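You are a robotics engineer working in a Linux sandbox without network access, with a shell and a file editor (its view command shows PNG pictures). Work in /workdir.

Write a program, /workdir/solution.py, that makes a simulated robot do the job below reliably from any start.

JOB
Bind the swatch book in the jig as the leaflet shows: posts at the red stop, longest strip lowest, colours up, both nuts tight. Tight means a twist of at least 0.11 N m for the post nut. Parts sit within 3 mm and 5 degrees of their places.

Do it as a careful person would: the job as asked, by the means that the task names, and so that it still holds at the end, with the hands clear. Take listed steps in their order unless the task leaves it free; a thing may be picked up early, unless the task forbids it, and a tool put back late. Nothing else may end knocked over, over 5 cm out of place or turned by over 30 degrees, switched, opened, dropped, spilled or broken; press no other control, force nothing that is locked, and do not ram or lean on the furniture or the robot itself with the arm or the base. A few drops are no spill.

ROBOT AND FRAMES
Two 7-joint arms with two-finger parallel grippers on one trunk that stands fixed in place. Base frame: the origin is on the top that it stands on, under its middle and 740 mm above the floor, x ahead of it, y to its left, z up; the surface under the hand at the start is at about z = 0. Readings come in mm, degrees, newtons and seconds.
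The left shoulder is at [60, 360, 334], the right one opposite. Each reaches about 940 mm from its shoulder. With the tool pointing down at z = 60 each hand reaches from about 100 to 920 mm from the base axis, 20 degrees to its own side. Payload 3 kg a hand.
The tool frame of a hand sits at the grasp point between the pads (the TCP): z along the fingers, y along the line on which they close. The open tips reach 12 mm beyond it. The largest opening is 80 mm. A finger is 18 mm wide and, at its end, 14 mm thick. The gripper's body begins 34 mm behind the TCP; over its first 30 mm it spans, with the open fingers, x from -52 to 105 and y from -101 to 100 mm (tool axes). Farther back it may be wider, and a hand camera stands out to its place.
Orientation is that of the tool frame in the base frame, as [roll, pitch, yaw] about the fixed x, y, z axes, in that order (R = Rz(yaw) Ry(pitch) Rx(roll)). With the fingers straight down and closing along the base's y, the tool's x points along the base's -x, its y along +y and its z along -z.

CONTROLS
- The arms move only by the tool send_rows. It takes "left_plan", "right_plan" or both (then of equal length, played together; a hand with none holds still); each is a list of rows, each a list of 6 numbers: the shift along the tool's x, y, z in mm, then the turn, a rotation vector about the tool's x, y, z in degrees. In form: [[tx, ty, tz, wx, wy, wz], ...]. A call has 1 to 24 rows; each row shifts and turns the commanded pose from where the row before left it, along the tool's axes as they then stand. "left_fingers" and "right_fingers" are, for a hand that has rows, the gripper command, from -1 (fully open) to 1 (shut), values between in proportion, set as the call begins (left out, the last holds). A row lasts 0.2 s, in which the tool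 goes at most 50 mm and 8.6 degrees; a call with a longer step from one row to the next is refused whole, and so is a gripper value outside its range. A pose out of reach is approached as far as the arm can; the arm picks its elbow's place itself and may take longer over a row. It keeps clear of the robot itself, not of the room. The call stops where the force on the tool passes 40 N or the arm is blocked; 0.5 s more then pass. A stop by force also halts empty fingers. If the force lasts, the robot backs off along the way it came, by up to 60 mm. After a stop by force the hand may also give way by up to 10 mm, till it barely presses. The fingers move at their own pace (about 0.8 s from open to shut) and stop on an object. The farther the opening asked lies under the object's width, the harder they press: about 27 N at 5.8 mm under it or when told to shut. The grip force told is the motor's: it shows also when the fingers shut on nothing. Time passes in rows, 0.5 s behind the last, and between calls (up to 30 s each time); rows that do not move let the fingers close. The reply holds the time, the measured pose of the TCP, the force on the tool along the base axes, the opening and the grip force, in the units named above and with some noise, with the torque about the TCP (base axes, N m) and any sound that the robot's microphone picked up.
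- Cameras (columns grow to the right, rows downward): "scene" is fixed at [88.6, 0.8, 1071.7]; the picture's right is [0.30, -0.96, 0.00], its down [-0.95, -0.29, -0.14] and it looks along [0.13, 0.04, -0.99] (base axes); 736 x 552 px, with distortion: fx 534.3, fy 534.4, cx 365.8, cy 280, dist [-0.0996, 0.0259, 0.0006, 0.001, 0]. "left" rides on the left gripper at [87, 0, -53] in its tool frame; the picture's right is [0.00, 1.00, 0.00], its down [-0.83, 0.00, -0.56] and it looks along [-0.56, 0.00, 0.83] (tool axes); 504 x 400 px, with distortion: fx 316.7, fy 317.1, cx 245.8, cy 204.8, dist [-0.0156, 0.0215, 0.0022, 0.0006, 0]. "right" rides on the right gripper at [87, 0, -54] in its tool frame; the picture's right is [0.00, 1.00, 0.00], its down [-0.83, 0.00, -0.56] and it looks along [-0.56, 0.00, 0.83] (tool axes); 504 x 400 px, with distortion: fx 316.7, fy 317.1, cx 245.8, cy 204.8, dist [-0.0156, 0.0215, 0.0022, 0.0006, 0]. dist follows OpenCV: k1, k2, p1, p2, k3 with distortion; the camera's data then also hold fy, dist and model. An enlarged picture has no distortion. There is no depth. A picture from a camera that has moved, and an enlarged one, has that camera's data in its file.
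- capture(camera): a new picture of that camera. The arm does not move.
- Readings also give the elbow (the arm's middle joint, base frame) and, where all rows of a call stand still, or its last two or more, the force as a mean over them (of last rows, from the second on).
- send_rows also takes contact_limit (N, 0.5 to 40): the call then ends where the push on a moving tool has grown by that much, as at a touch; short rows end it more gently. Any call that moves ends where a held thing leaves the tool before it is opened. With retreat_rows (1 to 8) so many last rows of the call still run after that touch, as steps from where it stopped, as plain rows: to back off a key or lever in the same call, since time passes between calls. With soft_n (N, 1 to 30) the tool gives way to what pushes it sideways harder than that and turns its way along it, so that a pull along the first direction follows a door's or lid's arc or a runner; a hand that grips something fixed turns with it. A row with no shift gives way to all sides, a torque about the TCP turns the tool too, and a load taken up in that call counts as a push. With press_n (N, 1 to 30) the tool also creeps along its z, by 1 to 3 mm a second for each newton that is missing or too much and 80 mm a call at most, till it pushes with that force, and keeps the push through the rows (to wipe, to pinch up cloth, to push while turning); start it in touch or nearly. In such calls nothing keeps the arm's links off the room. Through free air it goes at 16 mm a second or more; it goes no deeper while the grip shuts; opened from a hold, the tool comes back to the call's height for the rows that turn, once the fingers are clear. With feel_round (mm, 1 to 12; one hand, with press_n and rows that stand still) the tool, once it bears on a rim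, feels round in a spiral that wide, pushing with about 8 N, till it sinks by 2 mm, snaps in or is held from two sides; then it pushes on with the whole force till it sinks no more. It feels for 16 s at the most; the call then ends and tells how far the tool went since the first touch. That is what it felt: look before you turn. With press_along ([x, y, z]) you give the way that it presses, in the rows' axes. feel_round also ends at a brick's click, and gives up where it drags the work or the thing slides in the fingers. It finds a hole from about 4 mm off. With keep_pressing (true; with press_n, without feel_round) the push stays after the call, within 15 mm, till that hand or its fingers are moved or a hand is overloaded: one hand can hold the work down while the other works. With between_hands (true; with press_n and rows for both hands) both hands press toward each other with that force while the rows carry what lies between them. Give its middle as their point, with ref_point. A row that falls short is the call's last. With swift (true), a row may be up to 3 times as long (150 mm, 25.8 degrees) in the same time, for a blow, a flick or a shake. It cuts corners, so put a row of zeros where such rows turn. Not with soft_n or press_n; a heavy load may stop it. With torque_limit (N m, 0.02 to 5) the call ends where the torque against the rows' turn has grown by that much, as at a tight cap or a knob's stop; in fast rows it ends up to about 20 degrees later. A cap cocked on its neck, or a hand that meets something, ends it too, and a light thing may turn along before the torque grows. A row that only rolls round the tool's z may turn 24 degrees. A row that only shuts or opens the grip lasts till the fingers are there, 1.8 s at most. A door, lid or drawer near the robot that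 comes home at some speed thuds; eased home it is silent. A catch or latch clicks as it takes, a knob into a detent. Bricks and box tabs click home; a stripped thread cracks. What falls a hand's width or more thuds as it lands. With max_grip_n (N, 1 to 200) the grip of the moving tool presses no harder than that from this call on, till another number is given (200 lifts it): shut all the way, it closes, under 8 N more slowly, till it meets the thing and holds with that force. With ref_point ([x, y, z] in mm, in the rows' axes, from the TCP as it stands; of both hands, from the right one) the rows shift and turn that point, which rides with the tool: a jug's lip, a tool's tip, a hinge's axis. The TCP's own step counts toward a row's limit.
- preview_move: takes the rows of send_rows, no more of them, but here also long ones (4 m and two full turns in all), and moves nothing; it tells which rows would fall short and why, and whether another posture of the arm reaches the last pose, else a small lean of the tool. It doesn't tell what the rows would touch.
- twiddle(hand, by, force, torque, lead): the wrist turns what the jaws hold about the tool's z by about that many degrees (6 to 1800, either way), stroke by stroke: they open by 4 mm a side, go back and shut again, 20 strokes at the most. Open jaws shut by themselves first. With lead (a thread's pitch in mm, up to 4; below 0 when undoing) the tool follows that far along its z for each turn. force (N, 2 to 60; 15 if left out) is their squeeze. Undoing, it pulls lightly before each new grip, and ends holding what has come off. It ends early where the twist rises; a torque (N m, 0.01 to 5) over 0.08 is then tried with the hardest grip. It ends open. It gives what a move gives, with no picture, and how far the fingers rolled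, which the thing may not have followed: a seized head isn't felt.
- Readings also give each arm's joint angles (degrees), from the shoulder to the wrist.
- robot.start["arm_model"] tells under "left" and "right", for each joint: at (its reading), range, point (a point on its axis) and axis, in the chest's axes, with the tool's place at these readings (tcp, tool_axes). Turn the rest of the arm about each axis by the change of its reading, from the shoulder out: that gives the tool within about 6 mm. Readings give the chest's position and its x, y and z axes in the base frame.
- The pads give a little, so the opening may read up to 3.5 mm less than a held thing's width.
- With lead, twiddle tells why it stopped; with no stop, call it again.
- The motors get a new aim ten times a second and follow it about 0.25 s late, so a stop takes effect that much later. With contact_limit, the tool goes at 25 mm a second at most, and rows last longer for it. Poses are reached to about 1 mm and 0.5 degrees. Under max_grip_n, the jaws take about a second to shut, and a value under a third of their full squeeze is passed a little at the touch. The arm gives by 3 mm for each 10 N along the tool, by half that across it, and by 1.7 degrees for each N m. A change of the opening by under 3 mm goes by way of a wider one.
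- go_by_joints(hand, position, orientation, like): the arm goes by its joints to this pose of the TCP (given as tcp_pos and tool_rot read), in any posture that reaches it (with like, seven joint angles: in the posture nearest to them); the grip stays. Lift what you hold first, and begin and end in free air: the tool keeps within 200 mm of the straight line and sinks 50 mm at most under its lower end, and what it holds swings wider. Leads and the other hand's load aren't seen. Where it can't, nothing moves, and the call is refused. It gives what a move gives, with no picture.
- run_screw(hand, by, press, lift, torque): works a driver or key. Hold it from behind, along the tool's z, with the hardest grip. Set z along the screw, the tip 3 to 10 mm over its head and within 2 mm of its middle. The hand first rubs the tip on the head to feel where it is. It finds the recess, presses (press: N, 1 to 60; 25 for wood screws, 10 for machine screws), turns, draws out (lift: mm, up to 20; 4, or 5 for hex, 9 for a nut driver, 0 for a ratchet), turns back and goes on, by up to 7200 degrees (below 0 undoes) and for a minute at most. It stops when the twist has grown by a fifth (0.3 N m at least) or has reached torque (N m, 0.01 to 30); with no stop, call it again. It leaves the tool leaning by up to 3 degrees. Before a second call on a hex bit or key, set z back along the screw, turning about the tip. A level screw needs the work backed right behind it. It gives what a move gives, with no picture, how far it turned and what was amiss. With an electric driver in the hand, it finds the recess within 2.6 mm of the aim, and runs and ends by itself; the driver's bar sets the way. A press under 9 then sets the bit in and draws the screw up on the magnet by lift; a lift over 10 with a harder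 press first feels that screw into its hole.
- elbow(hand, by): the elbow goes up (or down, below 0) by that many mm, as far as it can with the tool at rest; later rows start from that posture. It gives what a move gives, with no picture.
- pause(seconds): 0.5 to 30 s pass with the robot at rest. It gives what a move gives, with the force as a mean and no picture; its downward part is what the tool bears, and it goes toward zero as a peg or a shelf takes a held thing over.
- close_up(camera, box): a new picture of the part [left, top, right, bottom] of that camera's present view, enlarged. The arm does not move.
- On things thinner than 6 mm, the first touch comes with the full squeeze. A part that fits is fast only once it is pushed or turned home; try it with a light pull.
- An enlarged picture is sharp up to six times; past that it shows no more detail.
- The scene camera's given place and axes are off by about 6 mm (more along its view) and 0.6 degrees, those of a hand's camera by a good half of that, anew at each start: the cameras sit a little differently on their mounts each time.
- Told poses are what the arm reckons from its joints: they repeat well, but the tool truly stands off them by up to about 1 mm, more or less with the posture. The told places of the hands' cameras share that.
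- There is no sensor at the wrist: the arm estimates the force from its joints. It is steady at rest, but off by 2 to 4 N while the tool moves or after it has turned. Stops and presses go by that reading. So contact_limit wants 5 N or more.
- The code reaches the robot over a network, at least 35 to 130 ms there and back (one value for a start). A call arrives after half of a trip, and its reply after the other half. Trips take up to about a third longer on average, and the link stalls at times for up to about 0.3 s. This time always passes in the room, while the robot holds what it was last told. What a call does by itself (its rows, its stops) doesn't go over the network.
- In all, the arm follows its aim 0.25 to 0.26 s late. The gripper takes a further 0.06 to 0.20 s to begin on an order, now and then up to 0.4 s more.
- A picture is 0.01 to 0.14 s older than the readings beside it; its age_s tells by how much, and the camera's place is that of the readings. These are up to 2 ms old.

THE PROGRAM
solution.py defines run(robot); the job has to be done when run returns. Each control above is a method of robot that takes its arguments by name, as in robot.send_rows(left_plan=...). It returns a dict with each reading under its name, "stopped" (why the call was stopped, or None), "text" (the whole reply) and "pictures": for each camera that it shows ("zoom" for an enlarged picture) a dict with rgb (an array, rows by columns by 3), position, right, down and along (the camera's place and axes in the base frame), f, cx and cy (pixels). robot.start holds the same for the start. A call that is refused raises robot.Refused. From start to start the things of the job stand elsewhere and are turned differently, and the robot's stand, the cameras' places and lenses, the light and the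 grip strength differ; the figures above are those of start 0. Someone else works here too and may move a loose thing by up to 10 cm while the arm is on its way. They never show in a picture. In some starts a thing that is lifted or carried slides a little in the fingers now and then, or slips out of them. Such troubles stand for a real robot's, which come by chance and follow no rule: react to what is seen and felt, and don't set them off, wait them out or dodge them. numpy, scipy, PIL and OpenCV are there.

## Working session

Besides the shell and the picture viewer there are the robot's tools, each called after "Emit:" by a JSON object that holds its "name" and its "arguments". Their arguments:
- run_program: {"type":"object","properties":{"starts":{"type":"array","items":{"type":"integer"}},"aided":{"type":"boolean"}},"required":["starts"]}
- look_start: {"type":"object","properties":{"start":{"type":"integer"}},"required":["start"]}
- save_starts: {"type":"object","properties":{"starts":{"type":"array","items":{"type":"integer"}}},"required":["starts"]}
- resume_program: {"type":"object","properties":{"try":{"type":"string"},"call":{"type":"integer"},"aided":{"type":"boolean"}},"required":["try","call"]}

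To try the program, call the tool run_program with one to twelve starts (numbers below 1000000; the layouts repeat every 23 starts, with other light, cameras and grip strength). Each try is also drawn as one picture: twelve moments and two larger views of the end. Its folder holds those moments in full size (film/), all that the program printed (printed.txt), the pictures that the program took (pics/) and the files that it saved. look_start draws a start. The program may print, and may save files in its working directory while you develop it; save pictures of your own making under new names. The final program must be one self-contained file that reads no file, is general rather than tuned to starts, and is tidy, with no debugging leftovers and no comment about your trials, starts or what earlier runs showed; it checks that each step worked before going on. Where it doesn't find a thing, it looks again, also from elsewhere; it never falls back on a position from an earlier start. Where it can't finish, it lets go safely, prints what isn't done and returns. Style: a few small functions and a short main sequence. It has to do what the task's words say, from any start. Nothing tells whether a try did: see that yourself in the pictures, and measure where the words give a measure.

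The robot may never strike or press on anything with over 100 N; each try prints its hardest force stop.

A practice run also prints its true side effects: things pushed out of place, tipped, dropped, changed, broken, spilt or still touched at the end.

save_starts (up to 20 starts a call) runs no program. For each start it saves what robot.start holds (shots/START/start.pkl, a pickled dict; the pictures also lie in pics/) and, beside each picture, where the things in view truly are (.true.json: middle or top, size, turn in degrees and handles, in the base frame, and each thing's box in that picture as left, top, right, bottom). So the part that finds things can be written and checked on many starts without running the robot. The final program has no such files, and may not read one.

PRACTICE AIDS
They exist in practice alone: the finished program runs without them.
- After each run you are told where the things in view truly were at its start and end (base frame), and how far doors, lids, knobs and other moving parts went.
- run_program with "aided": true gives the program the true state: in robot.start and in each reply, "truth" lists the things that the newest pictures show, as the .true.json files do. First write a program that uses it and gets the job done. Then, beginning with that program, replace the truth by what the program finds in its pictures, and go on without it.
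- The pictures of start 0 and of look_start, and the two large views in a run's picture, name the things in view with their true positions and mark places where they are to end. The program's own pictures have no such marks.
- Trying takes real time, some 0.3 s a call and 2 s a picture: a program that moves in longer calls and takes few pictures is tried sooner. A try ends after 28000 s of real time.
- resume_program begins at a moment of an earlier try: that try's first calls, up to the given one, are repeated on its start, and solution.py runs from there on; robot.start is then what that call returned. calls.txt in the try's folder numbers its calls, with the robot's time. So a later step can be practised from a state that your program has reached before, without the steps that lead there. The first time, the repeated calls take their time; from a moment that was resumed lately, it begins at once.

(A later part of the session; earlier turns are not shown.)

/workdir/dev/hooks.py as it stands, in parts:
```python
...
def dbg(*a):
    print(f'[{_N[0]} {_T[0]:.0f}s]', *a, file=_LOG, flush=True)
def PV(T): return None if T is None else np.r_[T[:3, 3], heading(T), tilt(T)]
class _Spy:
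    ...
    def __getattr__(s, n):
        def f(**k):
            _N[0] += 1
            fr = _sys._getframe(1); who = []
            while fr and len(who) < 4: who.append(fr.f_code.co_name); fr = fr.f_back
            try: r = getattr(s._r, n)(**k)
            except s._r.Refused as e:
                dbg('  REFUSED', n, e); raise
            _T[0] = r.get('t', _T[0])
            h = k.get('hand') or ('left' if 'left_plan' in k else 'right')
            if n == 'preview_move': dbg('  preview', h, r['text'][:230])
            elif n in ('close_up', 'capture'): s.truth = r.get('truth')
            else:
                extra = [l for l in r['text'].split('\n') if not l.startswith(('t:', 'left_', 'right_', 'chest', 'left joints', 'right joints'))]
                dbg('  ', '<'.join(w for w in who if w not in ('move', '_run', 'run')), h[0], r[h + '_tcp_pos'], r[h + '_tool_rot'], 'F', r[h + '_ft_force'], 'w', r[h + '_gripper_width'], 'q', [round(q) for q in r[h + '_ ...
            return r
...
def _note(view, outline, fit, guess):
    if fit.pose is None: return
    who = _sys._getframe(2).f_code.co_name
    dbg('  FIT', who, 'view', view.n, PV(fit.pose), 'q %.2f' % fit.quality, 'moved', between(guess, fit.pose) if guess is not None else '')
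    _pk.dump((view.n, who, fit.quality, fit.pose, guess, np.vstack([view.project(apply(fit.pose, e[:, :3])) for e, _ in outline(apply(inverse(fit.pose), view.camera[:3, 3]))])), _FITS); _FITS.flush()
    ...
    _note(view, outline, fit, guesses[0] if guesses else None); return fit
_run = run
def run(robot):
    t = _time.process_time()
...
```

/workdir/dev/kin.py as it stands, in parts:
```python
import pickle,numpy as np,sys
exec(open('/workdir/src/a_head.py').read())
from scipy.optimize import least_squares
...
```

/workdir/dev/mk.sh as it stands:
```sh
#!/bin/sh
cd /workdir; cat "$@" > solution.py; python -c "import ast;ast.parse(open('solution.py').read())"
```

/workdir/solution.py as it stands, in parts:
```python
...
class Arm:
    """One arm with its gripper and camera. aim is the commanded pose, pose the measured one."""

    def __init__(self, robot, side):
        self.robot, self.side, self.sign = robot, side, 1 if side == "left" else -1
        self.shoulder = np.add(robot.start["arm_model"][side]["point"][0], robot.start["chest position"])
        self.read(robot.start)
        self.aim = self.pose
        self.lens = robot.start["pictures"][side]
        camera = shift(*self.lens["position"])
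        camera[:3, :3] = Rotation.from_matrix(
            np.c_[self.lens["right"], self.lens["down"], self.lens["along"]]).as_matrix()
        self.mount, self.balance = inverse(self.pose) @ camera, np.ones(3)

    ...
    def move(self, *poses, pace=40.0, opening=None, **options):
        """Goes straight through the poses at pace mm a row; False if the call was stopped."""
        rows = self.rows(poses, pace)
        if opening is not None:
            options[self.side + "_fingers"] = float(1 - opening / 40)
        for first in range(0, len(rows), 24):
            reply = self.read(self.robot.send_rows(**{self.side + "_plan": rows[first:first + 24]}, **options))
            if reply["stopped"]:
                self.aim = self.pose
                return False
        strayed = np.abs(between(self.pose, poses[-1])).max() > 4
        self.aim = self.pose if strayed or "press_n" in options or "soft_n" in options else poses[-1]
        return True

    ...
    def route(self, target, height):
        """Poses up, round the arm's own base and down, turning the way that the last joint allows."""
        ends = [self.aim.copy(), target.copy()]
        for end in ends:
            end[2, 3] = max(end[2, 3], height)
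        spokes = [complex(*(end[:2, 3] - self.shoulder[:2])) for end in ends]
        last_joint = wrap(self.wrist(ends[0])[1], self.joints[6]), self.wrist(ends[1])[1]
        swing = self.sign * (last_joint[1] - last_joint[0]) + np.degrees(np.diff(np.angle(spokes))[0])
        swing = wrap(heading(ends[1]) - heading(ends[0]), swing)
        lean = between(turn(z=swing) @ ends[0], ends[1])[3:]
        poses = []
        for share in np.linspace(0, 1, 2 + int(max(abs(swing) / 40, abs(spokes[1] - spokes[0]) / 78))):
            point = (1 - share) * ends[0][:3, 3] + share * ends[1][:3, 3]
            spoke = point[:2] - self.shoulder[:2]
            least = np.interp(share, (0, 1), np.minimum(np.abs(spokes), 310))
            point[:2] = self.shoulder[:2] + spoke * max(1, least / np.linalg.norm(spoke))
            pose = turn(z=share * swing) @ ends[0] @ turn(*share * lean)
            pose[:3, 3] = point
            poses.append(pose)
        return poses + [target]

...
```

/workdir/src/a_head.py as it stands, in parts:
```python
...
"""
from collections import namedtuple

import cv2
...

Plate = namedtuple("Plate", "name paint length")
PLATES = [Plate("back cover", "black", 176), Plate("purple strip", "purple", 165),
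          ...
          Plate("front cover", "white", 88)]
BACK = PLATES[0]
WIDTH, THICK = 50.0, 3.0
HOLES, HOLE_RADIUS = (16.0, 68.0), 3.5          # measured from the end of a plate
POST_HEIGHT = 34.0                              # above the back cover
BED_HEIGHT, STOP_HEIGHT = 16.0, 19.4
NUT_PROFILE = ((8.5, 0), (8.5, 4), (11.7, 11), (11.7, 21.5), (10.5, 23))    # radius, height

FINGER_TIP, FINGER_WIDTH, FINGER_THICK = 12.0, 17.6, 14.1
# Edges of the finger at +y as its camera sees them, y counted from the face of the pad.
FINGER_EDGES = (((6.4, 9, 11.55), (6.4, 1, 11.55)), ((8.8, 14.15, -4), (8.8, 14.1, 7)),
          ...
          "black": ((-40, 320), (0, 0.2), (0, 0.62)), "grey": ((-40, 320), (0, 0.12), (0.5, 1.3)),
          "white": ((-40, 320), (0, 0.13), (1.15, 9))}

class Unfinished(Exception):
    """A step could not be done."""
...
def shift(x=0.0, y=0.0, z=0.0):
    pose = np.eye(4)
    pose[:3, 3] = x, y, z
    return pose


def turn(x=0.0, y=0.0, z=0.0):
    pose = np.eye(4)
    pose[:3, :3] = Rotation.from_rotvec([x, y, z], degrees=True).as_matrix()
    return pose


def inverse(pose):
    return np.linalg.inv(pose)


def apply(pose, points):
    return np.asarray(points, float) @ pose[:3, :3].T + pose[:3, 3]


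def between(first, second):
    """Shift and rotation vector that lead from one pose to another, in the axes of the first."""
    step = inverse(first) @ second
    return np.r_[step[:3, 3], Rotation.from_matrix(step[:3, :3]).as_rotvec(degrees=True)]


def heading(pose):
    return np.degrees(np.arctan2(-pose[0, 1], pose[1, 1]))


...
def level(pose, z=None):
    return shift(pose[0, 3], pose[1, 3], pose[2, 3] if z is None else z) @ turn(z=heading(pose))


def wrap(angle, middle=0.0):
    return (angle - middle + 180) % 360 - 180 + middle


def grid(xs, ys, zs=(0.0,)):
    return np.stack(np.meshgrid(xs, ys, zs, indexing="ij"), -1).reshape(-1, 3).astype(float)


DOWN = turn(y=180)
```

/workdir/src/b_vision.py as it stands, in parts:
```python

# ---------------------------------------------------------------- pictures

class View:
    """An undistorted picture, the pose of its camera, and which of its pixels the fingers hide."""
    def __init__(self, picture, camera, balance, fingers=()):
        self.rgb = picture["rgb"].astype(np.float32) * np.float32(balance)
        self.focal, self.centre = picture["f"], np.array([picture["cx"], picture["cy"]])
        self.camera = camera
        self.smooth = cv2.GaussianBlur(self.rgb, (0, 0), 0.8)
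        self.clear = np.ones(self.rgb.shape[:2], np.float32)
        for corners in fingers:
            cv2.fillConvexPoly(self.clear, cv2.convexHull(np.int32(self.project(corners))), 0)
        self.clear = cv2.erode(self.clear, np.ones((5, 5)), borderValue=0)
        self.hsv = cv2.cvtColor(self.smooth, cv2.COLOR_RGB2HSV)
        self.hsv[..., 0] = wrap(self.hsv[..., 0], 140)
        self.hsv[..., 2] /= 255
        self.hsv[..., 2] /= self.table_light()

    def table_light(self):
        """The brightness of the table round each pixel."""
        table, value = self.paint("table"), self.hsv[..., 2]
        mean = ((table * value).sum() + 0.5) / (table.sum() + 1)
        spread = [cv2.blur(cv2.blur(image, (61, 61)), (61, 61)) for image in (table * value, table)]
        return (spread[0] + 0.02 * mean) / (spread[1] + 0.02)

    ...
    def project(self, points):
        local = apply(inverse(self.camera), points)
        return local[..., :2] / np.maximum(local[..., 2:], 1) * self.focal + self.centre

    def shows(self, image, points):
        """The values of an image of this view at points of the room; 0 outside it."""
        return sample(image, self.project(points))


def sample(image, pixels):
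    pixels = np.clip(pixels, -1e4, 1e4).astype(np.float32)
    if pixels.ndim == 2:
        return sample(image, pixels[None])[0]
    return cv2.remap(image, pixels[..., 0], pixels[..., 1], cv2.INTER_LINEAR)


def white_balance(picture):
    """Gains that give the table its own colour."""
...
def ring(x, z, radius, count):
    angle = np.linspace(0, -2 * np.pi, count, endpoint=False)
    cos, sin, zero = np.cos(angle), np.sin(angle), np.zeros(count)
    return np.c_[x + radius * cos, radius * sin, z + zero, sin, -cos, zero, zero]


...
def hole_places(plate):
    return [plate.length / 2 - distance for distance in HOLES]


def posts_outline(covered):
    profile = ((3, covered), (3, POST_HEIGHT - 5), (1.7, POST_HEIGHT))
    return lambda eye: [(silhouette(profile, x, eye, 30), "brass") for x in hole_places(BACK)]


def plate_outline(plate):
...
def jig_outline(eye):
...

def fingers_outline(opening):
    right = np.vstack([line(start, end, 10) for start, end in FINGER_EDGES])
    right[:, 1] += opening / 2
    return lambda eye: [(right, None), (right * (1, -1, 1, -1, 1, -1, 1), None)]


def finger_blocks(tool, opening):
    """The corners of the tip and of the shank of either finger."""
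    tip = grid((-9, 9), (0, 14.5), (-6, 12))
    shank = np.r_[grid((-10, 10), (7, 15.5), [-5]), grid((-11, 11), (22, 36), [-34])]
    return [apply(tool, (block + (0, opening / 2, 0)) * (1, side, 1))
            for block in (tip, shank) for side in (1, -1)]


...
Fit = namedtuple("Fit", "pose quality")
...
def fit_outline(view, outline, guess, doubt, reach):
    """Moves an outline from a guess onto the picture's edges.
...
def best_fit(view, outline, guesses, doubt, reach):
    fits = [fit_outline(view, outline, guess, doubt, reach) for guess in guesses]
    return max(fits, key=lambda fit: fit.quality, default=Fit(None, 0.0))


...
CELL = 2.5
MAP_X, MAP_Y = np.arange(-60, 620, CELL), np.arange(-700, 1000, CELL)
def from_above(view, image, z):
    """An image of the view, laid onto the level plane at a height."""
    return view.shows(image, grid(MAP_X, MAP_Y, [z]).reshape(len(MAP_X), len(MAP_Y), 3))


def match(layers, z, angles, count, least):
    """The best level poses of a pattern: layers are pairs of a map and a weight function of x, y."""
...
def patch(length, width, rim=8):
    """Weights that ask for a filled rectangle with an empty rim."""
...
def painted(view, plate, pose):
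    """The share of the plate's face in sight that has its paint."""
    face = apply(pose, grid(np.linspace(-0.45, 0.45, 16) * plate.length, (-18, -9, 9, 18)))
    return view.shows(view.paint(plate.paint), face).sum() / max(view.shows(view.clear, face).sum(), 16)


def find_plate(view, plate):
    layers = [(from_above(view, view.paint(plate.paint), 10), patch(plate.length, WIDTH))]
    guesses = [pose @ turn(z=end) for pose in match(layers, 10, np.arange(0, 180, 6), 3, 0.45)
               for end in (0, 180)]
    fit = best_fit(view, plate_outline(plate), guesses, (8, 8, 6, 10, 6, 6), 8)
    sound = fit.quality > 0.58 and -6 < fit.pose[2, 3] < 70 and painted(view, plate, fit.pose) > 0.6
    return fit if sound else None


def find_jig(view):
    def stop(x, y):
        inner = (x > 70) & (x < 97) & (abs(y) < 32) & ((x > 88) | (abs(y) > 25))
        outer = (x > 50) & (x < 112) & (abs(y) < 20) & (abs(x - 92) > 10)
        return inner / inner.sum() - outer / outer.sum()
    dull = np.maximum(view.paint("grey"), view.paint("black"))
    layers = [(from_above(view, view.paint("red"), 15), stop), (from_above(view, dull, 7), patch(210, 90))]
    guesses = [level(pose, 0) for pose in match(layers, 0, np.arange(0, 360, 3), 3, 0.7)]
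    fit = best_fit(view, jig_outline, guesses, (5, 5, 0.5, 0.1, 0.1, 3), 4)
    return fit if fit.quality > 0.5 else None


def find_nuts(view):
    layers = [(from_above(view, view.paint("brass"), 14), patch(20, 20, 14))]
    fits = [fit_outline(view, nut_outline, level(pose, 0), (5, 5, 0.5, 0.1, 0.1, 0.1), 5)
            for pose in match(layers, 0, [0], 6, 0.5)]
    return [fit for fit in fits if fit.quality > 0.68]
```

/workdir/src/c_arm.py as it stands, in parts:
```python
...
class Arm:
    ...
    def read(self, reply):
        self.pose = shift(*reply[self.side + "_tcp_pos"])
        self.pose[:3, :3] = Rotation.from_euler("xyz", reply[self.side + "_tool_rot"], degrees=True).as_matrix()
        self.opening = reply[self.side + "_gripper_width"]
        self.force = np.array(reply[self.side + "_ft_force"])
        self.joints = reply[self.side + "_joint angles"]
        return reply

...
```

View /tmp/a.png

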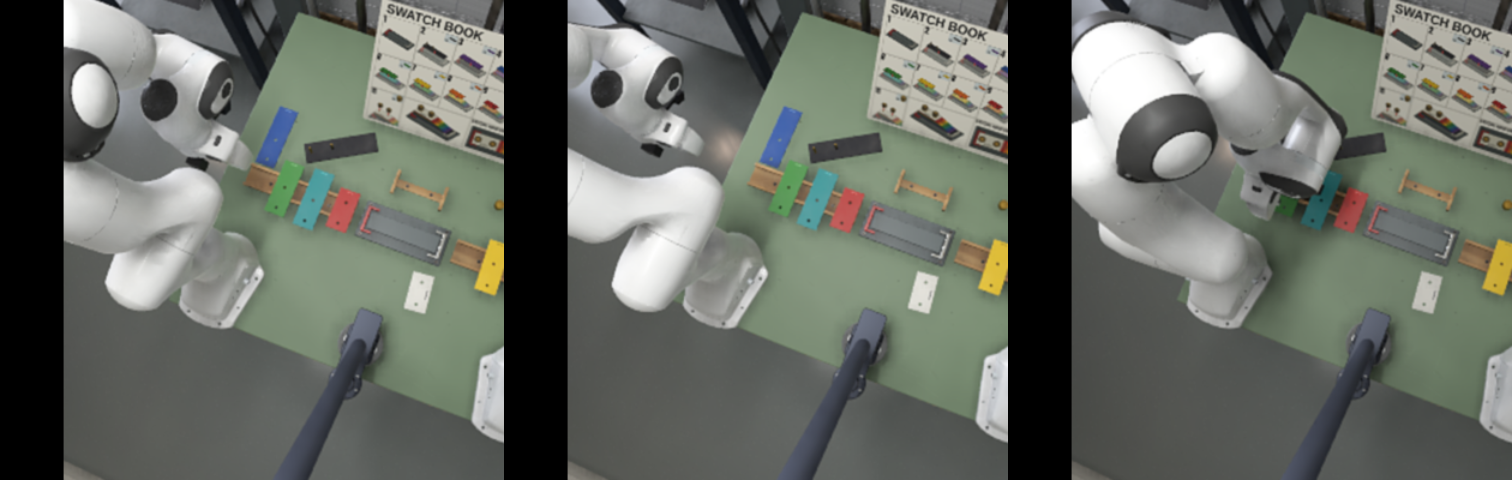

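```bash
cd /workdir && cp -r src dev/src_old && python - <<'EOF'
import pickle,sys,numpy as np
exec(open('src/a_head.py').read());exec(open('src/b_vision.py').read())
np.set_printoptions(precision=2,suppress=True,linewidth=200)
import json
for s in (0,2,3,6,9,10,24):
    L=pickle.load(open(f'/workdir/runs/006_start{s}/log.pkl','rb'))
    th=[t for t in json.load(open(f'shots/{s%23}/pics/000_scene.true.json'))['things'] if t['name']=='leaflet']
    if not th: continue
    t=th[0]
    if s==0:print(t)
    P=shift(*t['centre'][:2])@turn(z=t['yaw']+90)
    for l in L[:4]:
        p=l['pic'];cam=shift(*p['position']);cam[:3,:3]=np.c_[p['right'],p['down'],p['along']]
        v=View(p,cam,white_balance(p),finger_blocks(l['pose'],l['width']))
        pts=apply(P,np.array([(-94+z*.58,y,z) for z in(6,10,14,40,80) for y in range(-190,190,8)]))
        ok=v.shows(v.clear,pts)>.9
        if ok.sum()>60:
            h=v.shows(v.hsv,pts)[ok];print(s,l['hand'],np.percentile(h,[25,50,75],axis=0).T.ravel())
EOF
```

```text
{'name': 'leaflet', 'centre': [603.0, 0.0, 133.0], 'size': [420.0, 193.0, 265.0], 'yaw': -90.0, 'tilt': 0, 'foot_top_z': [0.0, 265.0], 'box': [326, -7, 585, 192]}
0 right [42.17 44.6  48.59  0.1   0.11  0.13  0.73  1.31  1.47]
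0 right [50.81 54.42 81.3   0.09  0.1   0.11  0.51  1.11  1.31]
0 left [47.4  48.86 55.01  0.1   0.11  0.13  0.76  1.17  1.35]
2 left [35.14 37.8  40.94  0.09  0.09  0.1   0.89  1.34  1.42]
2 right [48.74 51.3  58.21  0.08  0.08  0.09  0.83  1.31  1.36]
2 left [36.25 38.75 42.36  0.07  0.08  0.09  0.9   1.19  1.34]
3 left [42.65 45.75 51.22  0.11  0.13  0.17  0.7   1.07  1.31]
3 right [50.78 52.61 57.01  0.12  0.13  0.13  0.96  1.22  1.32]
3 left [43.49 47.02 53.21  0.11  0.12  0.14  0.66  1.24  1.39]
6 left [45.5  49.76 53.24  0.07  0.09  0.1   0.87  1.37  1.44]
6 right [54.86 59.43 66.39  0.07  0.07  0.09  1.    1.25  1.36]
6 left [40.89 44.75 49.1   0.08  0.09  0.12  0.91  1.3   1.37]
9 left [42.98 45.28 47.8   0.08  0.09  0.1   0.85  1.25  1.36]
9 right [56.87 59.59 62.95  0.07  0.08  0.08  0.79  1.25  1.35]
9 left [40.86 42.9  59.92  0.08  0.08  0.11  0.67  1.1   1.28]
10 right [46.18 49.24 66.32  0.06  0.08  0.12  0.52  0.9   1.36]
10 left [43.11 46.94 52.08  0.08  0.09  0.1   0.82  1.26  1.36]
24 right [41.07 44.15 49.14  0.09  0.1   0.11  0.83  1.25  1.35]
24 right [51.52 54.52 63.57  0.08  0.08  0.09  0.79  1.19  1.33]
```

```bash
cd /workdir && python - <<'EOF'
import re
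h=open('src/a_head.py').read()
h=h.replace('from collections import namedtuple\n','from collections import Counter, namedtuple\nfrom itertools import product\n')
a=h.index('Plate = namedtuple');b=h.index('BACK = PLATES')
h=h[:a]+'''Part = namedtuple("Part", "name paint length")
PLATES = [Part("back cover", "black", 176), Part("purple strip", "purple", 165),
          Part("blue strip", "blue", 154), Part("teal strip", "teal", 143),
          Part("green strip", "green", 132), Part("yellow strip", "yellow", 121),
          Part("orange strip", "orange", 110), Part("red strip", "red", 99),
          Part("front cover", "white", 88)]
NUTS = [Part("first nut", "brass", 23.4), Part("second nut", "brass", 23.4)]
'''+h[b:]
h=h.replace('''"white": ((-40, 320), (0, 0.13), (1.15, 9))}''','''"white": ((-40, 320), (0, 0.13), (1.15, 9)), "paper": ((25, 75), (0.04, 0.2), (0.95, 9))}''')
h=h.replace('''FINGER_TIP, FINGER_WIDTH, FINGER_THICK = 12.0, 17.6, 14.1
''','''CARRY = 90.0                                    # height of the TCP on its way
FINGER_TIP, FINGER_THICK = 12.0, 14.2
''')
h=h.replace('''def wrap(''','''def raised(pose, z=CARRY):
    return shift(z=max(0.0, z - pose[2, 3])) @ pose


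def close(first, second, distance, angle):
    way = between(first, second)
    return np.linalg.norm(way[:3]) < distance and np.linalg.norm(way[3:]) < angle


def wrap(''')
open('src/a_head.py','w').write(h)

v=open('src/b_vision.py').read()
v=v.replace('''        self.clear = np.ones(self.rgb.shape[:2], np.float32)
        for corners in fingers:
            cv2.fillConvexPoly(self.clear, cv2.convexHull(np.int32(self.project(corners))), 0)
        self.clear = cv2.erode(self.clear, np.ones((5, 5)), borderValue=0)
''','''        self.clear = np.pad(np.ones_like(self.rgb[2:-2, 2:-2, 0]), 2)
        for corners in fingers:
            self.hide(corners)
''')
v=v.replace('''    def table_light(self):''','''    def hide(self, points):
        hull = cv2.convexHull(np.int32(np.clip(self.project(points), -1e4, 1e4)))
        cv2.fillConvexPoly(self.clear, hull, 0)
        cv2.polylines(self.clear, [hull], True, 0, 5)

    def table_light(self):''')
v=v.replace('''def fingers_outline(''','''def outline_of(part):
    return nut_outline if part in NUTS else plate_outline(part)


def fingers_outline(''')
a=v.index('def find_plate(');b=v.index('def find_jig(')
v=v[:a]+'''def fit_part(view, part, guesses, reach=8):
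    """The best fit of a part from some guesses, or None if it does not look like that part."""
    if part in NUTS:
        fit = best_fit(view, nut_outline, guesses, (reach, reach, 1, 0.3, 0.3, 0.1), min(reach, 5))
        return fit if fit.quality > 0.68 else None
    guesses = [pose @ turn(z=end) for pose in guesses for end in (0, 180)]
    fit = best_fit(view, plate_outline(part), guesses, reach * np.array([1, 1, 0.75, 1.25, 0.75, 0.75]), reach)
    return fit if fit.quality > 0.58 and fit.pose[2, 3] > -6 and painted(view, part, fit.pose) > 0.6 else None


def find_part(view, part):
    """Fits of everything on the table that looks like a part."""
    painting = from_above(view, view.paint(part.paint), 12)
    if part in NUTS:
        guesses = match([(painting, patch(20, 20, 14))], 0, [0], 6, 0.4)
    else:
        guesses = match([(painting, patch(part.length, WIDTH))], 12, np.arange(0, 180, 6), 3, 0.45)
    fits = [fit_part(view, part, [guess]) for guess in guesses]
    return [fit for fit in fits if fit and fit.pose[2, 3] < 70]


'''+v[b:v.index('def find_nuts(')].rstrip()+'\n'
open('src/b_vision.py','w').write(v)
EOF
cat > src/c_arm.py <<'EOF'


# ---------------------------------------------------------------- an arm

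class Arm:
    """One arm with its gripper and camera.

    Its posture is 0 with the wrist between base and hand, as usual. Close to its own base the arm
    only reaches with the wrist swung round beyond the hand, one way (1) or the other (-1).
    """

    def __init__(self, robot, side):
        self.robot, self.side, self.sign, self.posture = robot, side, 1 if side == "left" else -1, 0
        self.shoulder = np.add(robot.start["arm_model"][side]["point"][0], robot.start["chest position"])
        self.base = shift(*self.shoulder[:2])
        self.rest = self.base @ turn(z=60 * self.sign) @ shift(360, 0, 300) @ DOWN
        self.read(robot.start)
        self.lens = robot.start["pictures"][side]
        camera = shift(*self.lens["position"])
        camera[:3, :3] = Rotation.from_matrix(
            np.c_[self.lens["right"], self.lens["down"], self.lens["along"]]).as_matrix()
        self.mount, self.balance, self.calibrated = inverse(self.pose) @ camera, np.ones(3), False

    def read(self, reply):
        self.pose = shift(*reply[self.side + "_tcp_pos"])
        self.pose[:3, :3] = Rotation.from_euler("xyz", reply[self.side + "_tool_rot"], degrees=True).as_matrix()
        self.opening = reply[self.side + "_gripper_width"]
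        self.force = np.array(reply[self.side + "_ft_force"])
        return reply

    def calibrate(self, picture):
        """Finds from the open fingers in a picture how the camera sits on its mount."""
        guesses = [shift(*self.mount[:3, :3] @ offset) for offset in grid(range(-6, 7, 3), range(-6, 7, 3), (-4, 0, 4))]
        fit = best_fit(View(picture, self.mount, np.ones(3)), fingers_outline(self.opening), guesses,
                       (4, 4, 4, 0.3, 0.3, 0.3), 2)
        self.balance = white_balance(picture)
        if fit.quality > 0.7:
            self.mount, self.calibrated = inverse(fit.pose) @ self.mount, True

    def look(self):
        box = [0, 0, *self.lens["rgb"].shape[1::-1]]
        picture = self.robot.close_up(camera=self.side, box=box)["pictures"]["zoom"]
        if not self.calibrated:
            self.calibrate(picture)
        return View(picture, self.pose @ self.mount, self.balance, finger_blocks(self.pose, self.opening))

    def last_joint(self, tool, posture):
        """How far the last joint is from the middle of its range at a tool pose."""
        x, y, _ = apply(inverse(tool), self.shoulder)
        return wrap(self.sign * np.degrees(np.arctan2(y, x)) + 45 - 115 * posture)

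    def reaches(self, tool, posture):
        x, y, z = apply(inverse(tool), self.shoulder)
        radius, rise, twist = np.hypot(x, y), z + 207, abs(self.last_joint(tool, posture))
        if posture:
            return 150 < radius < min(385, 290 - 2.7 * rise) and twist < 124
        return 228 < np.hypot(radius - 88, rise) < 708 and twist < 150

    def postures(self, *tools):
        """The postures that reach all of these tool poses, the present one first."""
        return [posture for posture in (self.posture, 0, 1, -1) if all(self.reaches(tool, posture) for tool in tools)]

    def move(self, *poses, pace=40.0, opening=None, **options):
        """Goes straight through the poses at pace mm a row; False if it did not get there."""
        path = [self.pose]
        for pose in poses:
            start, way = path[-1], between(path[-1], pose)
            count = int(max(np.linalg.norm(way[:3]) / pace, np.linalg.norm(way[3:]) / 8)) + 1
            path += [start @ shift(*step[:3]) @ turn(*step[3:]) for step in np.linspace(way / count, way, count)]
        if opening is not None:
            options[self.side + "_fingers"] = float(1 - opening / 40)
        for first in range(0, len(path) - 1, 24):
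            leg = path[first:first + 25]
            options[self.side + "_plan"] = [between(*pair).tolist() for pair in zip(leg, leg[1:])]
            if self.read(self.robot.send_rows(**options))["stopped"] or not close(self.pose, leg[-1], 5, 4):
                return False
        return True

    def fingers(self, opening):
        self.move(self.pose, opening=opening)

    def ease(self, tool):
        """Comes down on a pose in short steps, each of which takes out what the last one missed."""
        return all(self.move(shift(z=height) @ tool, pace=15) for height in (7, 4, 2, 0))

    def route(self, target):
        """Poses up, round the arm's own base and down, turning the way that the last joint allows."""
        ends = [raised(self.pose), raised(target)]
        spokes = [complex(*(end[:2, 3] - self.shoulder[:2])) for end in ends]
        twist = self.last_joint(ends[1], self.posture) - self.last_joint(ends[0], self.posture)
        swing = wrap(heading(ends[1]) - heading(ends[0]), self.sign * twist + np.diff(np.angle(spokes, True))[0])
        lean = between(turn(z=swing) @ ends[0], ends[1])[3:]
        poses = ends[:1]
        for share in np.linspace(0, 1, 2 + int(max(abs(swing) / 25, abs(spokes[1] - spokes[0]) / 78)))[1:-1]:
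            pose = turn(z=share * swing) @ ends[0] @ turn(*share * lean)
            pose[:3, 3] = (1 - share) * ends[0][:3, 3] + share * ends[1][:3, 3]
            spoke = pose[:2, 3] - self.shoulder[:2]
            pose[:2, 3] += spoke * max(0, (260 if self.posture else 330) / np.linalg.norm(spoke) - 1)
            poses.append(pose)
        return poses + [ends[1], target]

    def change_posture(self, posture, target):
        """Swings the wrist round, off to one side where there is room for it."""
        side = 50 if self.pose[1, 3] + target[1, 3] > 2 * self.shoulder[1] else -50

        def gate(tool, posture):
            twist = np.clip(self.last_joint(tool, posture), -100, 100)
            yaw = self.sign * (twist - 45 + 115 * posture)
            return self.base @ turn(z=side) @ shift(235 if posture else 330, 0, 140) @ turn(z=yaw) @ DOWN

        if not self.move(*self.route(gate(self.pose, self.posture))):
            return False
        end = gate(target, posture)
        like = [-self.sign * side - 70 * posture, 15 if posture else -12, 85 * posture, 160, 150 * posture,
                -28 if posture else 24, float(self.last_joint(end, posture)) - 45 - 25 * posture]
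        angles = Rotation.from_matrix(end[:3, :3]).as_euler("xyz", degrees=True)
        reply = self.read(self.robot.go_by_joints(hand=self.side, position=end[:3, 3].tolist(),
                                                  orientation=angles.tolist(), like=like))
        self.posture = posture
        return not reply["stopped"]

    def travel(self, target, *onward, opening=None):
        """Goes to a pose over the things on the table, in a posture that also reaches the onward poses."""
        posture = (self.postures(target, *onward) + [self.posture])[0]
        while posture != self.posture:
            if not self.change_posture(0 if self.posture else posture, target):
                return False
        return self.move(*self.route(target), opening=opening)
EOF
cat > src/d_bench.py <<'EOF'


# ---------------------------------------------------------------- the bench

def surface(part):
    """Points on a part, in its own frame."""
    if part in NUTS:
        return np.vstack([ring(0, z, radius, 12)[:, :3] for radius, z in NUT_PROFILE])
    face = grid(np.linspace(-0.5, 0.5, 23) * part.length, np.linspace(-0.5, 0.5, 5) * WIDTH)
    return np.r_[face, grid(hole_places(part), [0], (12, 24, POST_HEIGHT))] if part is BACK else face


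def gap(points, low, high):
    """How far the nearest point is from a box."""
    return np.maximum(low - points, points - high).max(1).min()


def room(obstacles, tool, opening):
    """How much room the open gripper has at a pose, up to 6 mm; the body's counts a quarter."""
    points = apply(inverse(tool), obstacles)
    points[:, 1] = abs(points[:, 1])
    over_table = apply(tool, grid((-52, 105), (-101, 101), [-34]))[:, 2].min() - 6
    return min(gap(points, (-9, -1, -6), (9, opening / 2 + FINGER_THICK, FINGER_TIP - 2)),
               gap(points, (-11, opening / 2 + 7, -34), (11, opening / 2 + 30, -8)),
               gap(points, (-52, -1, -200), (105, 101, -34)) / 4 + 1, over_table / 4, 6)


class Bench:
    """The two arms and what they have seen of the table."""

    def __init__(self, robot):
        self.arms = [Arm(robot, "left"), Arm(robot, "right")]
        self.ground = {paint: np.zeros((len(MAP_X), len(MAP_Y)), np.float32) for paint in ("table", "paper", "wood")}
        self.loose, self.bound = {}, []
        self.jig = self.book = self.fixed = None

    def make_way_for(self, arm):
        for other in self.arms:
            if other is not arm and not close(other.pose, other.rest, 20, 20):
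                other.travel(other.rest)

    def chart(self, view):
        for paint, image in self.ground.items():
            np.maximum(image, from_above(view, view.paint(paint), 10 if paint == "wood" else 0), out=image)

    def share_of(self, paint, points):
        return sample(self.ground[paint], (points[:, 1::-1] - (MAP_Y[0], MAP_X[0])) / CELL).mean()

    def leaflets(self):
        """Points on the leaflets, which lean back from where the table behind the jig meets paper."""
        foot = np.roll(self.ground["table"], 2, 0) * np.roll(self.ground["paper"], -2, 0) > 0.3
        foot = cv2.morphologyEx(np.uint8(foot), cv2.MORPH_OPEN, np.ones((1, 7)))
        foot = cv2.dilate(foot, np.ones((1, 15))) * (MAP_X > self.jig[0, 3] + 170)[:, None]
        feet = [(MAP_X[column.argmax()] + 5, y) for column, y in zip(foot.T[::4], MAP_Y[::4]) if column.any()]
        return np.reshape([(x + 0.58 * z, y, z) for x, y in feet for z in range(0, 160, 12)], (-1, 3))

    def note_jig(self, views):
        fits = [fit for fit in map(find_jig, views) if fit]
        if fits:
            self.jig = level(max(fits, key=lambda fit: fit.quality).pose, 0)
            self.book = self.jig @ shift(z=BED_HEIGHT + THICK)
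            jig = np.vstack([edges[:, :3] for edges, _ in jig_outline(np.zeros(3))])
            columns = [(arm.base, 92) for arm in self.arms] + [(np.eye(4), 50)]
            robot = [apply(base, ring(0, z, radius, 24)[:, :3]) for base, radius in columns for z in range(0, 250, 40)]
            self.fixed = np.vstack([apply(self.jig, jig), self.leaflets(), *robot])

    def obstacles(self, but):
        poses = {**self.loose, **{part: self.seat(part) for part in self.bound}}
        return np.vstack([self.fixed] + [apply(pose, surface(part)) for part, pose in poses.items() if part != but])

    def seat(self, part):
        """Where a part belongs."""
        if part in NUTS:
            return self.book @ shift(hole_places(BACK)[NUTS.index(part)], 0, THICK * (len(PLATES) - 1))
        return self.book @ shift((BACK.length - part.length) / 2, 0, THICK * PLATES.index(part))

    def find(self, part, views):
        """Seeks a part all over some views; a nut is not taken for the other nut."""
        taken = [self.loose.get(nut, self.seat(nut)) for nut in NUTS if part in NUTS and nut != part]
        fits = [fit for view in views for fit in find_part(view, part)
                if not any(close(fit.pose, pose, 20, 360) for pose in taken)]
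        if fits:
            self.loose[part] = max(fits, key=lambda fit: fit.quality).pose

    def sight(self, part, view):
        """Brings the loose parts in a close view up to date; tells whether this one is there."""
        for other, pose in list(self.loose.items()):
            in_view = view.shows(view.clear, apply(pose, surface(other))).mean() > 0.6
            fit = fit_part(view, other, [pose]) if in_view or other == part else None
            if fit:
                self.loose[other] = fit.pose
            elif other == part:
                del self.loose[part]
        if part not in self.loose:
            self.find(part, [view])
        return part in self.loose

    def search(self, part):
        """Looks over the table from above, round after round, till the jig and this part are found."""
        for x, z, lean, ys in LOOKOUTS:
            views = []
            for y in ys:
                arm = self.arms[y < 100]
                self.make_way_for(arm)
                arm.travel(shift(x, y, z) @ DOWN @ turn(y=lean), opening=80)
                views.append(arm.look())
                self.chart(views[-1])
            if self.jig is None:
                self.note_jig(views)
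            if self.jig is not None:
                for missing in PLATES + NUTS:
                    if missing not in self.loose and missing not in self.bound:
                        self.find(missing, views)
                if part in self.loose:
                    return
        raise Unfinished("I cannot find " + ("the jig" if self.jig is None else "it"))
EOF
cat > src/e_plan.py <<'EOF'


# ---------------------------------------------------------------- choosing a grip

# place: distance from a plate's end with the holes; yaw, lean: of the tool against the part;
# depth: how far the finger tips reach below the part's frame; span: what the fingers close on.
Grip = namedtuple("Grip", "place yaw lean depth span cost")


def grips(part):
    if part in NUTS:
        return [Grip(part.length / 2, yaw, 0, -6, part.length, 0) for yaw in range(0, 360, 30)]
    best = 80 if part is BACK else 52
    edges = [Grip(place, yaw, lean, depth, WIDTH, abs(place - best) / 8 + abs(lean) / 2 + 4 * (depth < 5))
             for place, yaw, lean, depth in product(range(36, part.length - 9, 8), (0, 180), (0, -20, 20), (7, 3))]
    return edges + [Grip(np.mean(HOLES), yaw, 0, -10, 58, -5) for yaw in (90, -90) if part is BACK]


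def opening_for(grip):
    return grip.span + (6 if grip.span == WIDTH else 12)


def grasp(part, pose, grip):
    """The tool pose for a grip, or None if the table keeps the pads off the part.

    Where a plate lies rolled with one edge on the table, the fingers stay nearly upright.
    """
    roll = np.degrees(np.arcsin(pose[2, 1]))
    tips = grid((-7, 7), np.outer((-1, 1), np.add(opening_for(grip) / 2, (0, FINGER_THICK - 2))).ravel(), [FINGER_TIP])
    for unroll in (0, np.clip(roll, -3, 3) - roll):
        tool = (pose @ shift(part.length / 2 - grip.place) @ turn(x=unroll) @ turn(z=grip.yaw) @ DOWN
                @ turn(y=grip.lean) @ shift(z=grip.depth + 0.45 * abs(unroll) - FINGER_TIP))
        tool = shift(z=max(0.0, -0.7 - apply(tool, tips)[:, 2].min())) @ tool
        pads = apply(inverse(pose) @ tool, grid((-7, 7), (-WIDTH / 2, WIDTH / 2), [FINGER_TIP]))
        if grip.span != WIDTH or pads[:, 2].reshape(2, 2).min(0).max() < -2:
            return tool
    return None


def placings(part, seat, held):
    """The tool poses that put a held part on a seat."""
    return [seat @ turn(z=yaw) @ inverse(held) for yaw in (range(0, 360, 30) if part in NUTS else [0])]


def placing_cost(arm, obstacles, tool, opening, postures):
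    """How awkward it is to let go at a tool pose, coming from one of some postures; inf if it cannot be done."""
    able = arm.postures(tool, raised(tool))
    space = room(obstacles, shift(z=8) @ tool, opening) if able else 0
    if space < 0.5:
        return np.inf
    return 3 / space + 3 * (0 not in able) + 6 * set(able).isdisjoint(postures)


def binding_cost(bench, arm, part, held, postures, obstacles):
    """The least cost of bringing a held part to its seat, and the tool pose there."""
    if abs(held[1, 2]) > 0.1 or (part in PLATES[1:] and part.length / 2 - inverse(held)[0, 3] > 95):
        return np.inf, None
    opening = part.length + 12 if part in NUTS else WIDTH + 8
    return min(((placing_cost(arm, obstacles, tool, opening, postures), tool)
                for tool in placings(part, bench.seat(part), held)), key=lambda option: option[0])


def choose(bench, part, pose, failures):
    """The cheapest cost, arm and grip for a part at a pose. From DETOUR on, the part must be set down between."""
    obstacles, options = bench.obstacles(part), [(np.inf, None, None)]
    for grip in grips(part):
        tool = grasp(part, pose, grip)
        space = 0 if tool is None else min(room(obstacles, at, opening_for(grip)) for at in (tool, raised(tool)))
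        if space < 0.3:
            continue
        footprint = apply(tool, grid((-9, 0, 9), np.outer((-1, 1), np.add(grip.span / 2, (6, 12, 18))).ravel(), [12]))
        cost = grip.cost + 8 / space + (3 if tool[2, 3] > 19 else 30) * bench.share_of("wood", footprint)
        for arm in bench.arms:
            postures = arm.postures(tool, raised(tool))
            if postures:
                onward = binding_cost(bench, arm, part, inverse(tool) @ pose, postures, obstacles)[0]
                tried = sum(4 * (abs(old.place - grip.place) < 12) + 3 * ((who, old.yaw) == (arm, grip.yaw))
                            for who, old in failures)
                way = between(arm.pose, tool)
                effort = 3 * (0 not in postures) + np.linalg.norm(way[:3]) / 400 + np.linalg.norm(way[3:]) / 120
                options.append((cost + min(onward, DETOUR) + tried + effort, arm, grip))
    return min(options, key=lambda option: option[0])


def free_spot(bench, arm, part, held):
    """A bare place to set a held part down, if possible one from which it can go straight to its seat."""
    obstacles, height = bench.obstacles(part), 0 if part in NUTS else THICK
    spots = [shift(x, y, height) @ turn(z=yaw) for x, y, yaw in grid(range(140, 460, 20), range(-460, 760, 20), range(0, 360, 90))]
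    spots.sort(key=lambda spot: np.linalg.norm(between(spot, arm.pose @ held)))
    area = grid(np.linspace(-1, 1, 15) * (part.length / 2 + 15), np.linspace(-48, 48, 9))
    usable = []
    for spot in spots:
        if (bench.share_of("table", apply(spot, area)) > 0.98
                and gap(apply(inverse(spot), obstacles), area.min(0), area.max(0) + (0, 0, 60)) > 0
                and placing_cost(arm, obstacles, spot @ inverse(held), WIDTH + 12, [arm.posture]) < np.inf):
            if choose(bench, part, spot, [])[0] < 25:
                return spot
            usable.append(spot)
    return usable[0] if usable else None
EOF
cat > src/f_task.py <<'EOF'


# ---------------------------------------------------------------- handling parts

def holding(arm):
    return arm.opening > 12


def in_hand(arm, part, held, view=None):
    """The pose of a held part in the tool frame, or None if it is gone."""
    if not holding(arm):
        return None
    guesses = [arm.pose @ turn(y=lean) @ held for lean in (0, -8, 8)]
    fit = fit_part(view or arm.look(), part, guesses, 4)
    return inverse(arm.pose) @ fit.pose if fit else held


def pick(bench, arm, part, grip):
    """Grips a part under the hand and lifts it; gives its pose in the tool frame, or None."""
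    above = grasp(part, bench.loose[part], grip) @ shift(z=-28)
    if not (arm.move(raised(above), above, opening=opening_for(grip)) and bench.sight(part, arm.look())):
        return None
    tool = grasp(part, bench.loose[part], grip)
    if tool is None or not close(tool @ shift(z=-28), above, 6, 6):
        return None
    start = tool @ shift(z=-11 if grip.span == WIDTH else -20)
    arm.move(start @ shift(z=-10)) and arm.ease(start) and arm.move(tool, pace=2, contact_limit=8)
    if between(arm.pose, tool)[2] > (5 if grip.depth > 5 and tool[2, 3] > 18 else 2.2):
        arm.move(above)
        return None
    arm.fingers(0)
    held = inverse(arm.pose) @ bench.loose[part]
    if not -8 < arm.opening - grip.span < 2:
        arm.fingers(opening_for(grip))
        arm.move(above)
        return None
    arm.move(shift(z=30) @ arm.pose, pace=10)
    return in_hand(arm, part, held)


def fetch(bench, part, failures):
    """Finds a part and picks it up; gives the arm and the part's pose in its tool frame."""
    looked = False
    for _ in range(20):
        if part not in bench.loose:
            bench.search(part)
        _, arm, grip = choose(bench, part, bench.loose[part], failures)
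        if arm is None:
            raise Unfinished("no grip on it is in reach")
        tool = grasp(part, bench.loose[part], grip)
        if looked and close(arm.pose, raised(tool), 40, 35) and arm.reaches(tool, arm.posture):
            held = pick(bench, arm, part, grip)
            if held is not None:
                return arm, held
            looked = False
        else:
            bench.make_way_for(arm)
            looked = arm.travel(raised(tool), tool, opening=80)
            bench.sight(part, arm.look())
        if not looked:
            failures.append((arm, grip))
    raise Unfinished("I could not get a grip on it")


def resting(part, seat, held):
    """The tool pose that brings a held part as near its seat as the finger tips allow."""
    tool = seat @ inverse(held)
    tips = apply(inverse(held), grid((-7, 7), (-40, 40), [FINGER_TIP]))[:, 2].min()
    return shift(z=max(0.3, 0.8 - tips - (0 if part in NUTS else THICK))) @ tool


def let_go(arm):
    arm.fingers(arm.opening + 9)
    arm.move(raised(arm.pose), pace=15)


def set_down(bench, arm, part, held):
    """Lays a held part on the bare table."""
    spot = free_spot(bench, arm, part, held)
    bench.loose[part] = spot = bench.loose[part] if spot is None else spot
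    tool = resting(part, spot, held)
    arm.travel(shift(z=8) @ tool, tool) and arm.move(tool, pace=2, contact_limit=8)
    let_go(arm)


def look_at_book(bench, arm, part, held, tool):
    """Carries a part to just beside its seat and measures it and the book in one picture."""
    middle = apply(inverse(tool) @ bench.book, (np.mean(hole_places(BACK)), 0, 0))
    obstacles = bench.obstacles(part)
    stands = [raised(tool @ shift(middle[0] - ahead, middle[1] + aside), 85)
              for ahead in (35, 10) for aside in (-55, 55)] + [raised(tool)]
    stand = min(stands, key=lambda stand: (not arm.postures(stand, tool), room(obstacles, stand, WIDTH) < 5))
    arm.travel(stand, tool)
    view = arm.look()
    held = in_hand(arm, part, held, view)
    if held is not None:
        view.hide(apply(arm.pose @ held, np.r_[surface(part), surface(part) - (0, 0, THICK)]))
        if part is BACK:
            fit = fit_outline(view, jig_outline, bench.jig, (4, 4, 0.7, 0.1, 0.1, 1), 5)
            fit = Fit(fit.pose @ shift(z=BED_HEIGHT + THICK), fit.quality)
        else:
            covered = THICK * (min(len(bench.bound), len(PLATES)) - 1)
            fit = fit_outline(view, posts_outline(covered), level(bench.book, BED_HEIGHT + THICK),
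                              (1.5, 1.5, 0.6, 0.1, 0.1, 0.3), 2.5)
        if fit.quality > 0.55:
            bench.book = level(fit.pose)
    return held


def lay_in_jig(bench, arm, part, held):
    """Lowers the back cover and rubs it round under a light push till it is between the stops."""
    seat = bench.seat(part)
    if not arm.ease(shift(z=5) @ seat @ inverse(held)):
        return False
    arm.move(seat @ inverse(held), pace=2, contact_limit=8)
    corners = [(-2, -2), (-2, 2), (2, 2), (2, -2), (0, 0)]
    arm.move(arm.pose, arm.pose, arm.pose, press_n=6)
    height = arm.pose[2, 3] - (seat @ inverse(held))[2, 3]
    arm.move(*[seat @ shift(x, y, height) @ inverse(held) for x, y in corners], pace=0.85, press_n=6)
    return True


def thread(bench, arm, part, held):
    """Lowers a plate over both posts; tells whether they have come through its holes."""
    seat = bench.seat(part)
    tips = POST_HEIGHT - THICK * (PLATES.index(part) - 1)
    for x, y in [(0, 0), (0, 0), (0, 1.6), (0, -1.6), (1.6, 0), (-1.6, 0)]:
        tool = seat @ shift(x, y) @ inverse(held)
        if not arm.ease(shift(z=tips + 2) @ tool):
            return False
        arm.move(shift(z=tips - 6) @ tool, pace=1.5, contact_limit=8)
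        held = in_hand(arm, part, held)
        if held is None:
            return False
        holes = apply(inverse(seat) @ arm.pose @ held, grid(hole_places(part), [0]))
        if holes[:, 2].max() < tips - 3 and abs(holes[:, 1]).max() < 3:
            end = resting(part, seat @ shift(x / 2, y / 2), held)
            return any(arm.move(end, pace=4, contact_limit=12) for _ in range(2)) or True
        arm.move(shift(z=8) @ arm.pose)
    return False


def screw_on(bench, arm, part, held):
    """Sets a nut on its post and turns it tight."""
    tool = binding_cost(bench, arm, part, held, [arm.posture], bench.obstacles(part))[1]
    tool = min(placings(part, bench.seat(part), held), key=lambda tool: np.linalg.norm(between(arm.pose, tool)[3:]))
    if not arm.ease(shift(z=13) @ tool):
        return False
    arm.move(tool, pace=1.5, contact_limit=8)
    arm.look()
    for _ in range(2):
        arm.read(arm.robot.twiddle(hand=arm.side, by=1800, force=15, torque=0.16, lead=1.0))
        arm.look()
    return True


def is_seated(bench, arm, part):
    """Looks whether a part that was let go lies in its place."""
    seat = bench.seat(part)
    bench.loose[part] = seat
    if not bench.sight(part, arm.look()):
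        return False
    return close(bench.loose[part], seat, 1.8, 1.5)


def bind(bench, part):
    """Brings one part to its place in the book, trying again till it is seen there."""
    put = lay_in_jig if part is BACK else screw_on if part in NUTS else thread
    failures = []
    for _ in range(6):
        arm, held = fetch(bench, part, failures)
        cost, tool = binding_cost(bench, arm, part, held, [arm.posture], bench.obstacles(part))
        if cost < np.inf:
            held = look_at_book(bench, arm, part, held, tool)
            if held is not None and put(bench, arm, part, held):
                let_go(arm)
                if is_seated(bench, arm, part):
                    del bench.loose[part]
                    bench.bound.append(part)
                    return
                continue
        if holding(arm):
            set_down(bench, arm, part, held)
        else:
            arm.move(raised(arm.pose), opening=80)
            bench.sight(part, arm.look())
    raise Unfinished("it would not go into its place")


def run(robot):
    bench = Bench(robot)
    try:
        for part in PLATES + NUTS:
            bind(bench, part)
        print("The swatch book is bound.")
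    except (Unfinished, robot.Refused) as reason:
        left = [part.name for part in PLATES + NUTS if part not in bench.bound]
        print(f"Stopped at the {left[0]}: {reason}. Not in place: {', '.join(left)}.")
    bench.make_way_for(None)
EOF
python - <<'EOF'
h=open('/workdir/src/a_head.py').read()
h=h.replace('''FINGER_TIP, FINGER_THICK =''','''DETOUR = 60.0                                   # cost of setting a part down for another grip
# Rounds of looking over the table: x and z of the TCP, lean of the tool, and the places along y.
LOOKOUTS = ((360, 440, 27, (640, 330, 20, -290)), (330, 380, 42, (760, 460, 160, -140, -440)),
            (430, 330, 22, (-420, -180, 60, 300, 540, 780)))
FINGER_TIP, FINGER_THICK =''').replace("Counter, ","")
open('/workdir/src/a_head.py','w').write(h)
k=open('/workdir/dev/hooks.py').read()
k=k.replace('''    who = _sys._getframe(2).f_code.co_name
    dbg(''','''    fr = _sys._getframe(2); who = fr.f_code.co_name
    if who == 'fit_part':
        who = fr.f_back.f_code.co_name + ' ' + fr.f_locals['part'].name
        if who.startswith('find_part') and fit.quality < .55: return
        if who.startswith('sight') and fr.f_back.f_locals['part'] != fr.f_locals['part']: return
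    dbg(''')
k=k.replace('''_run = run
''','''def _show(x):
    if isinstance(x, np.ndarray): return str(PV(x)) if x.shape == (4, 4) else str(x)
    if isinstance(x, Arm): return x.side + str(x.posture)
    if isinstance(x, Part): return x.name
    if isinstance(x, (float, np.floating)): return '%.1f' % x
    if isinstance(x, tuple): return '(' + ' '.join(map(_show, x)) + ')'
    return '' if isinstance(x, (Bench, View, list)) else str(x)
def _trace(name):
    f = globals()[name]
    def g(*a, **k):
        if _sys._getframe(1).f_code.co_name == 'free_spot': return f(*a, **k)
        if name == 'bind': dbg('=====', a[1].name)
        r = f(*a, **k); dbg('>>', name, *[_show(x) for x in a if isinstance(x, (Arm, Part))], '->', _show(r)); return r
    globals()[name] = g
for _n in 'bind choose pick free_spot set_down look_at_book lay_in_jig thread screw_on is_seated tighten press_home nudge'.split():
    if _n in globals(): _trace(_n)
_run = run
''').replace("('move', '_run', 'run')","('move', '_run', 'run', 'g', '<genexpr>', '<module>')")
open('/workdir/dev/hooks.py','w').write(k)
EOF
cat > dev/mkd.sh <<'EOF'
#!/bin/sh
cd /workdir; dev/mk.sh src/[a-f]_*.py dev/hooks.py "$@"; python -m pyflakes solution.py 2>/dev/null | head
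EOF
chmod +x dev/mkd.sh; dev/mkd.sh; wc -l src/*
```

```text
  113 src/a_head.py
  317 src/b_vision.py
  128 src/c_arm.py
  116 src/d_bench.py
   99 src/e_plan.py
  199 src/f_task.py
  972 total
```

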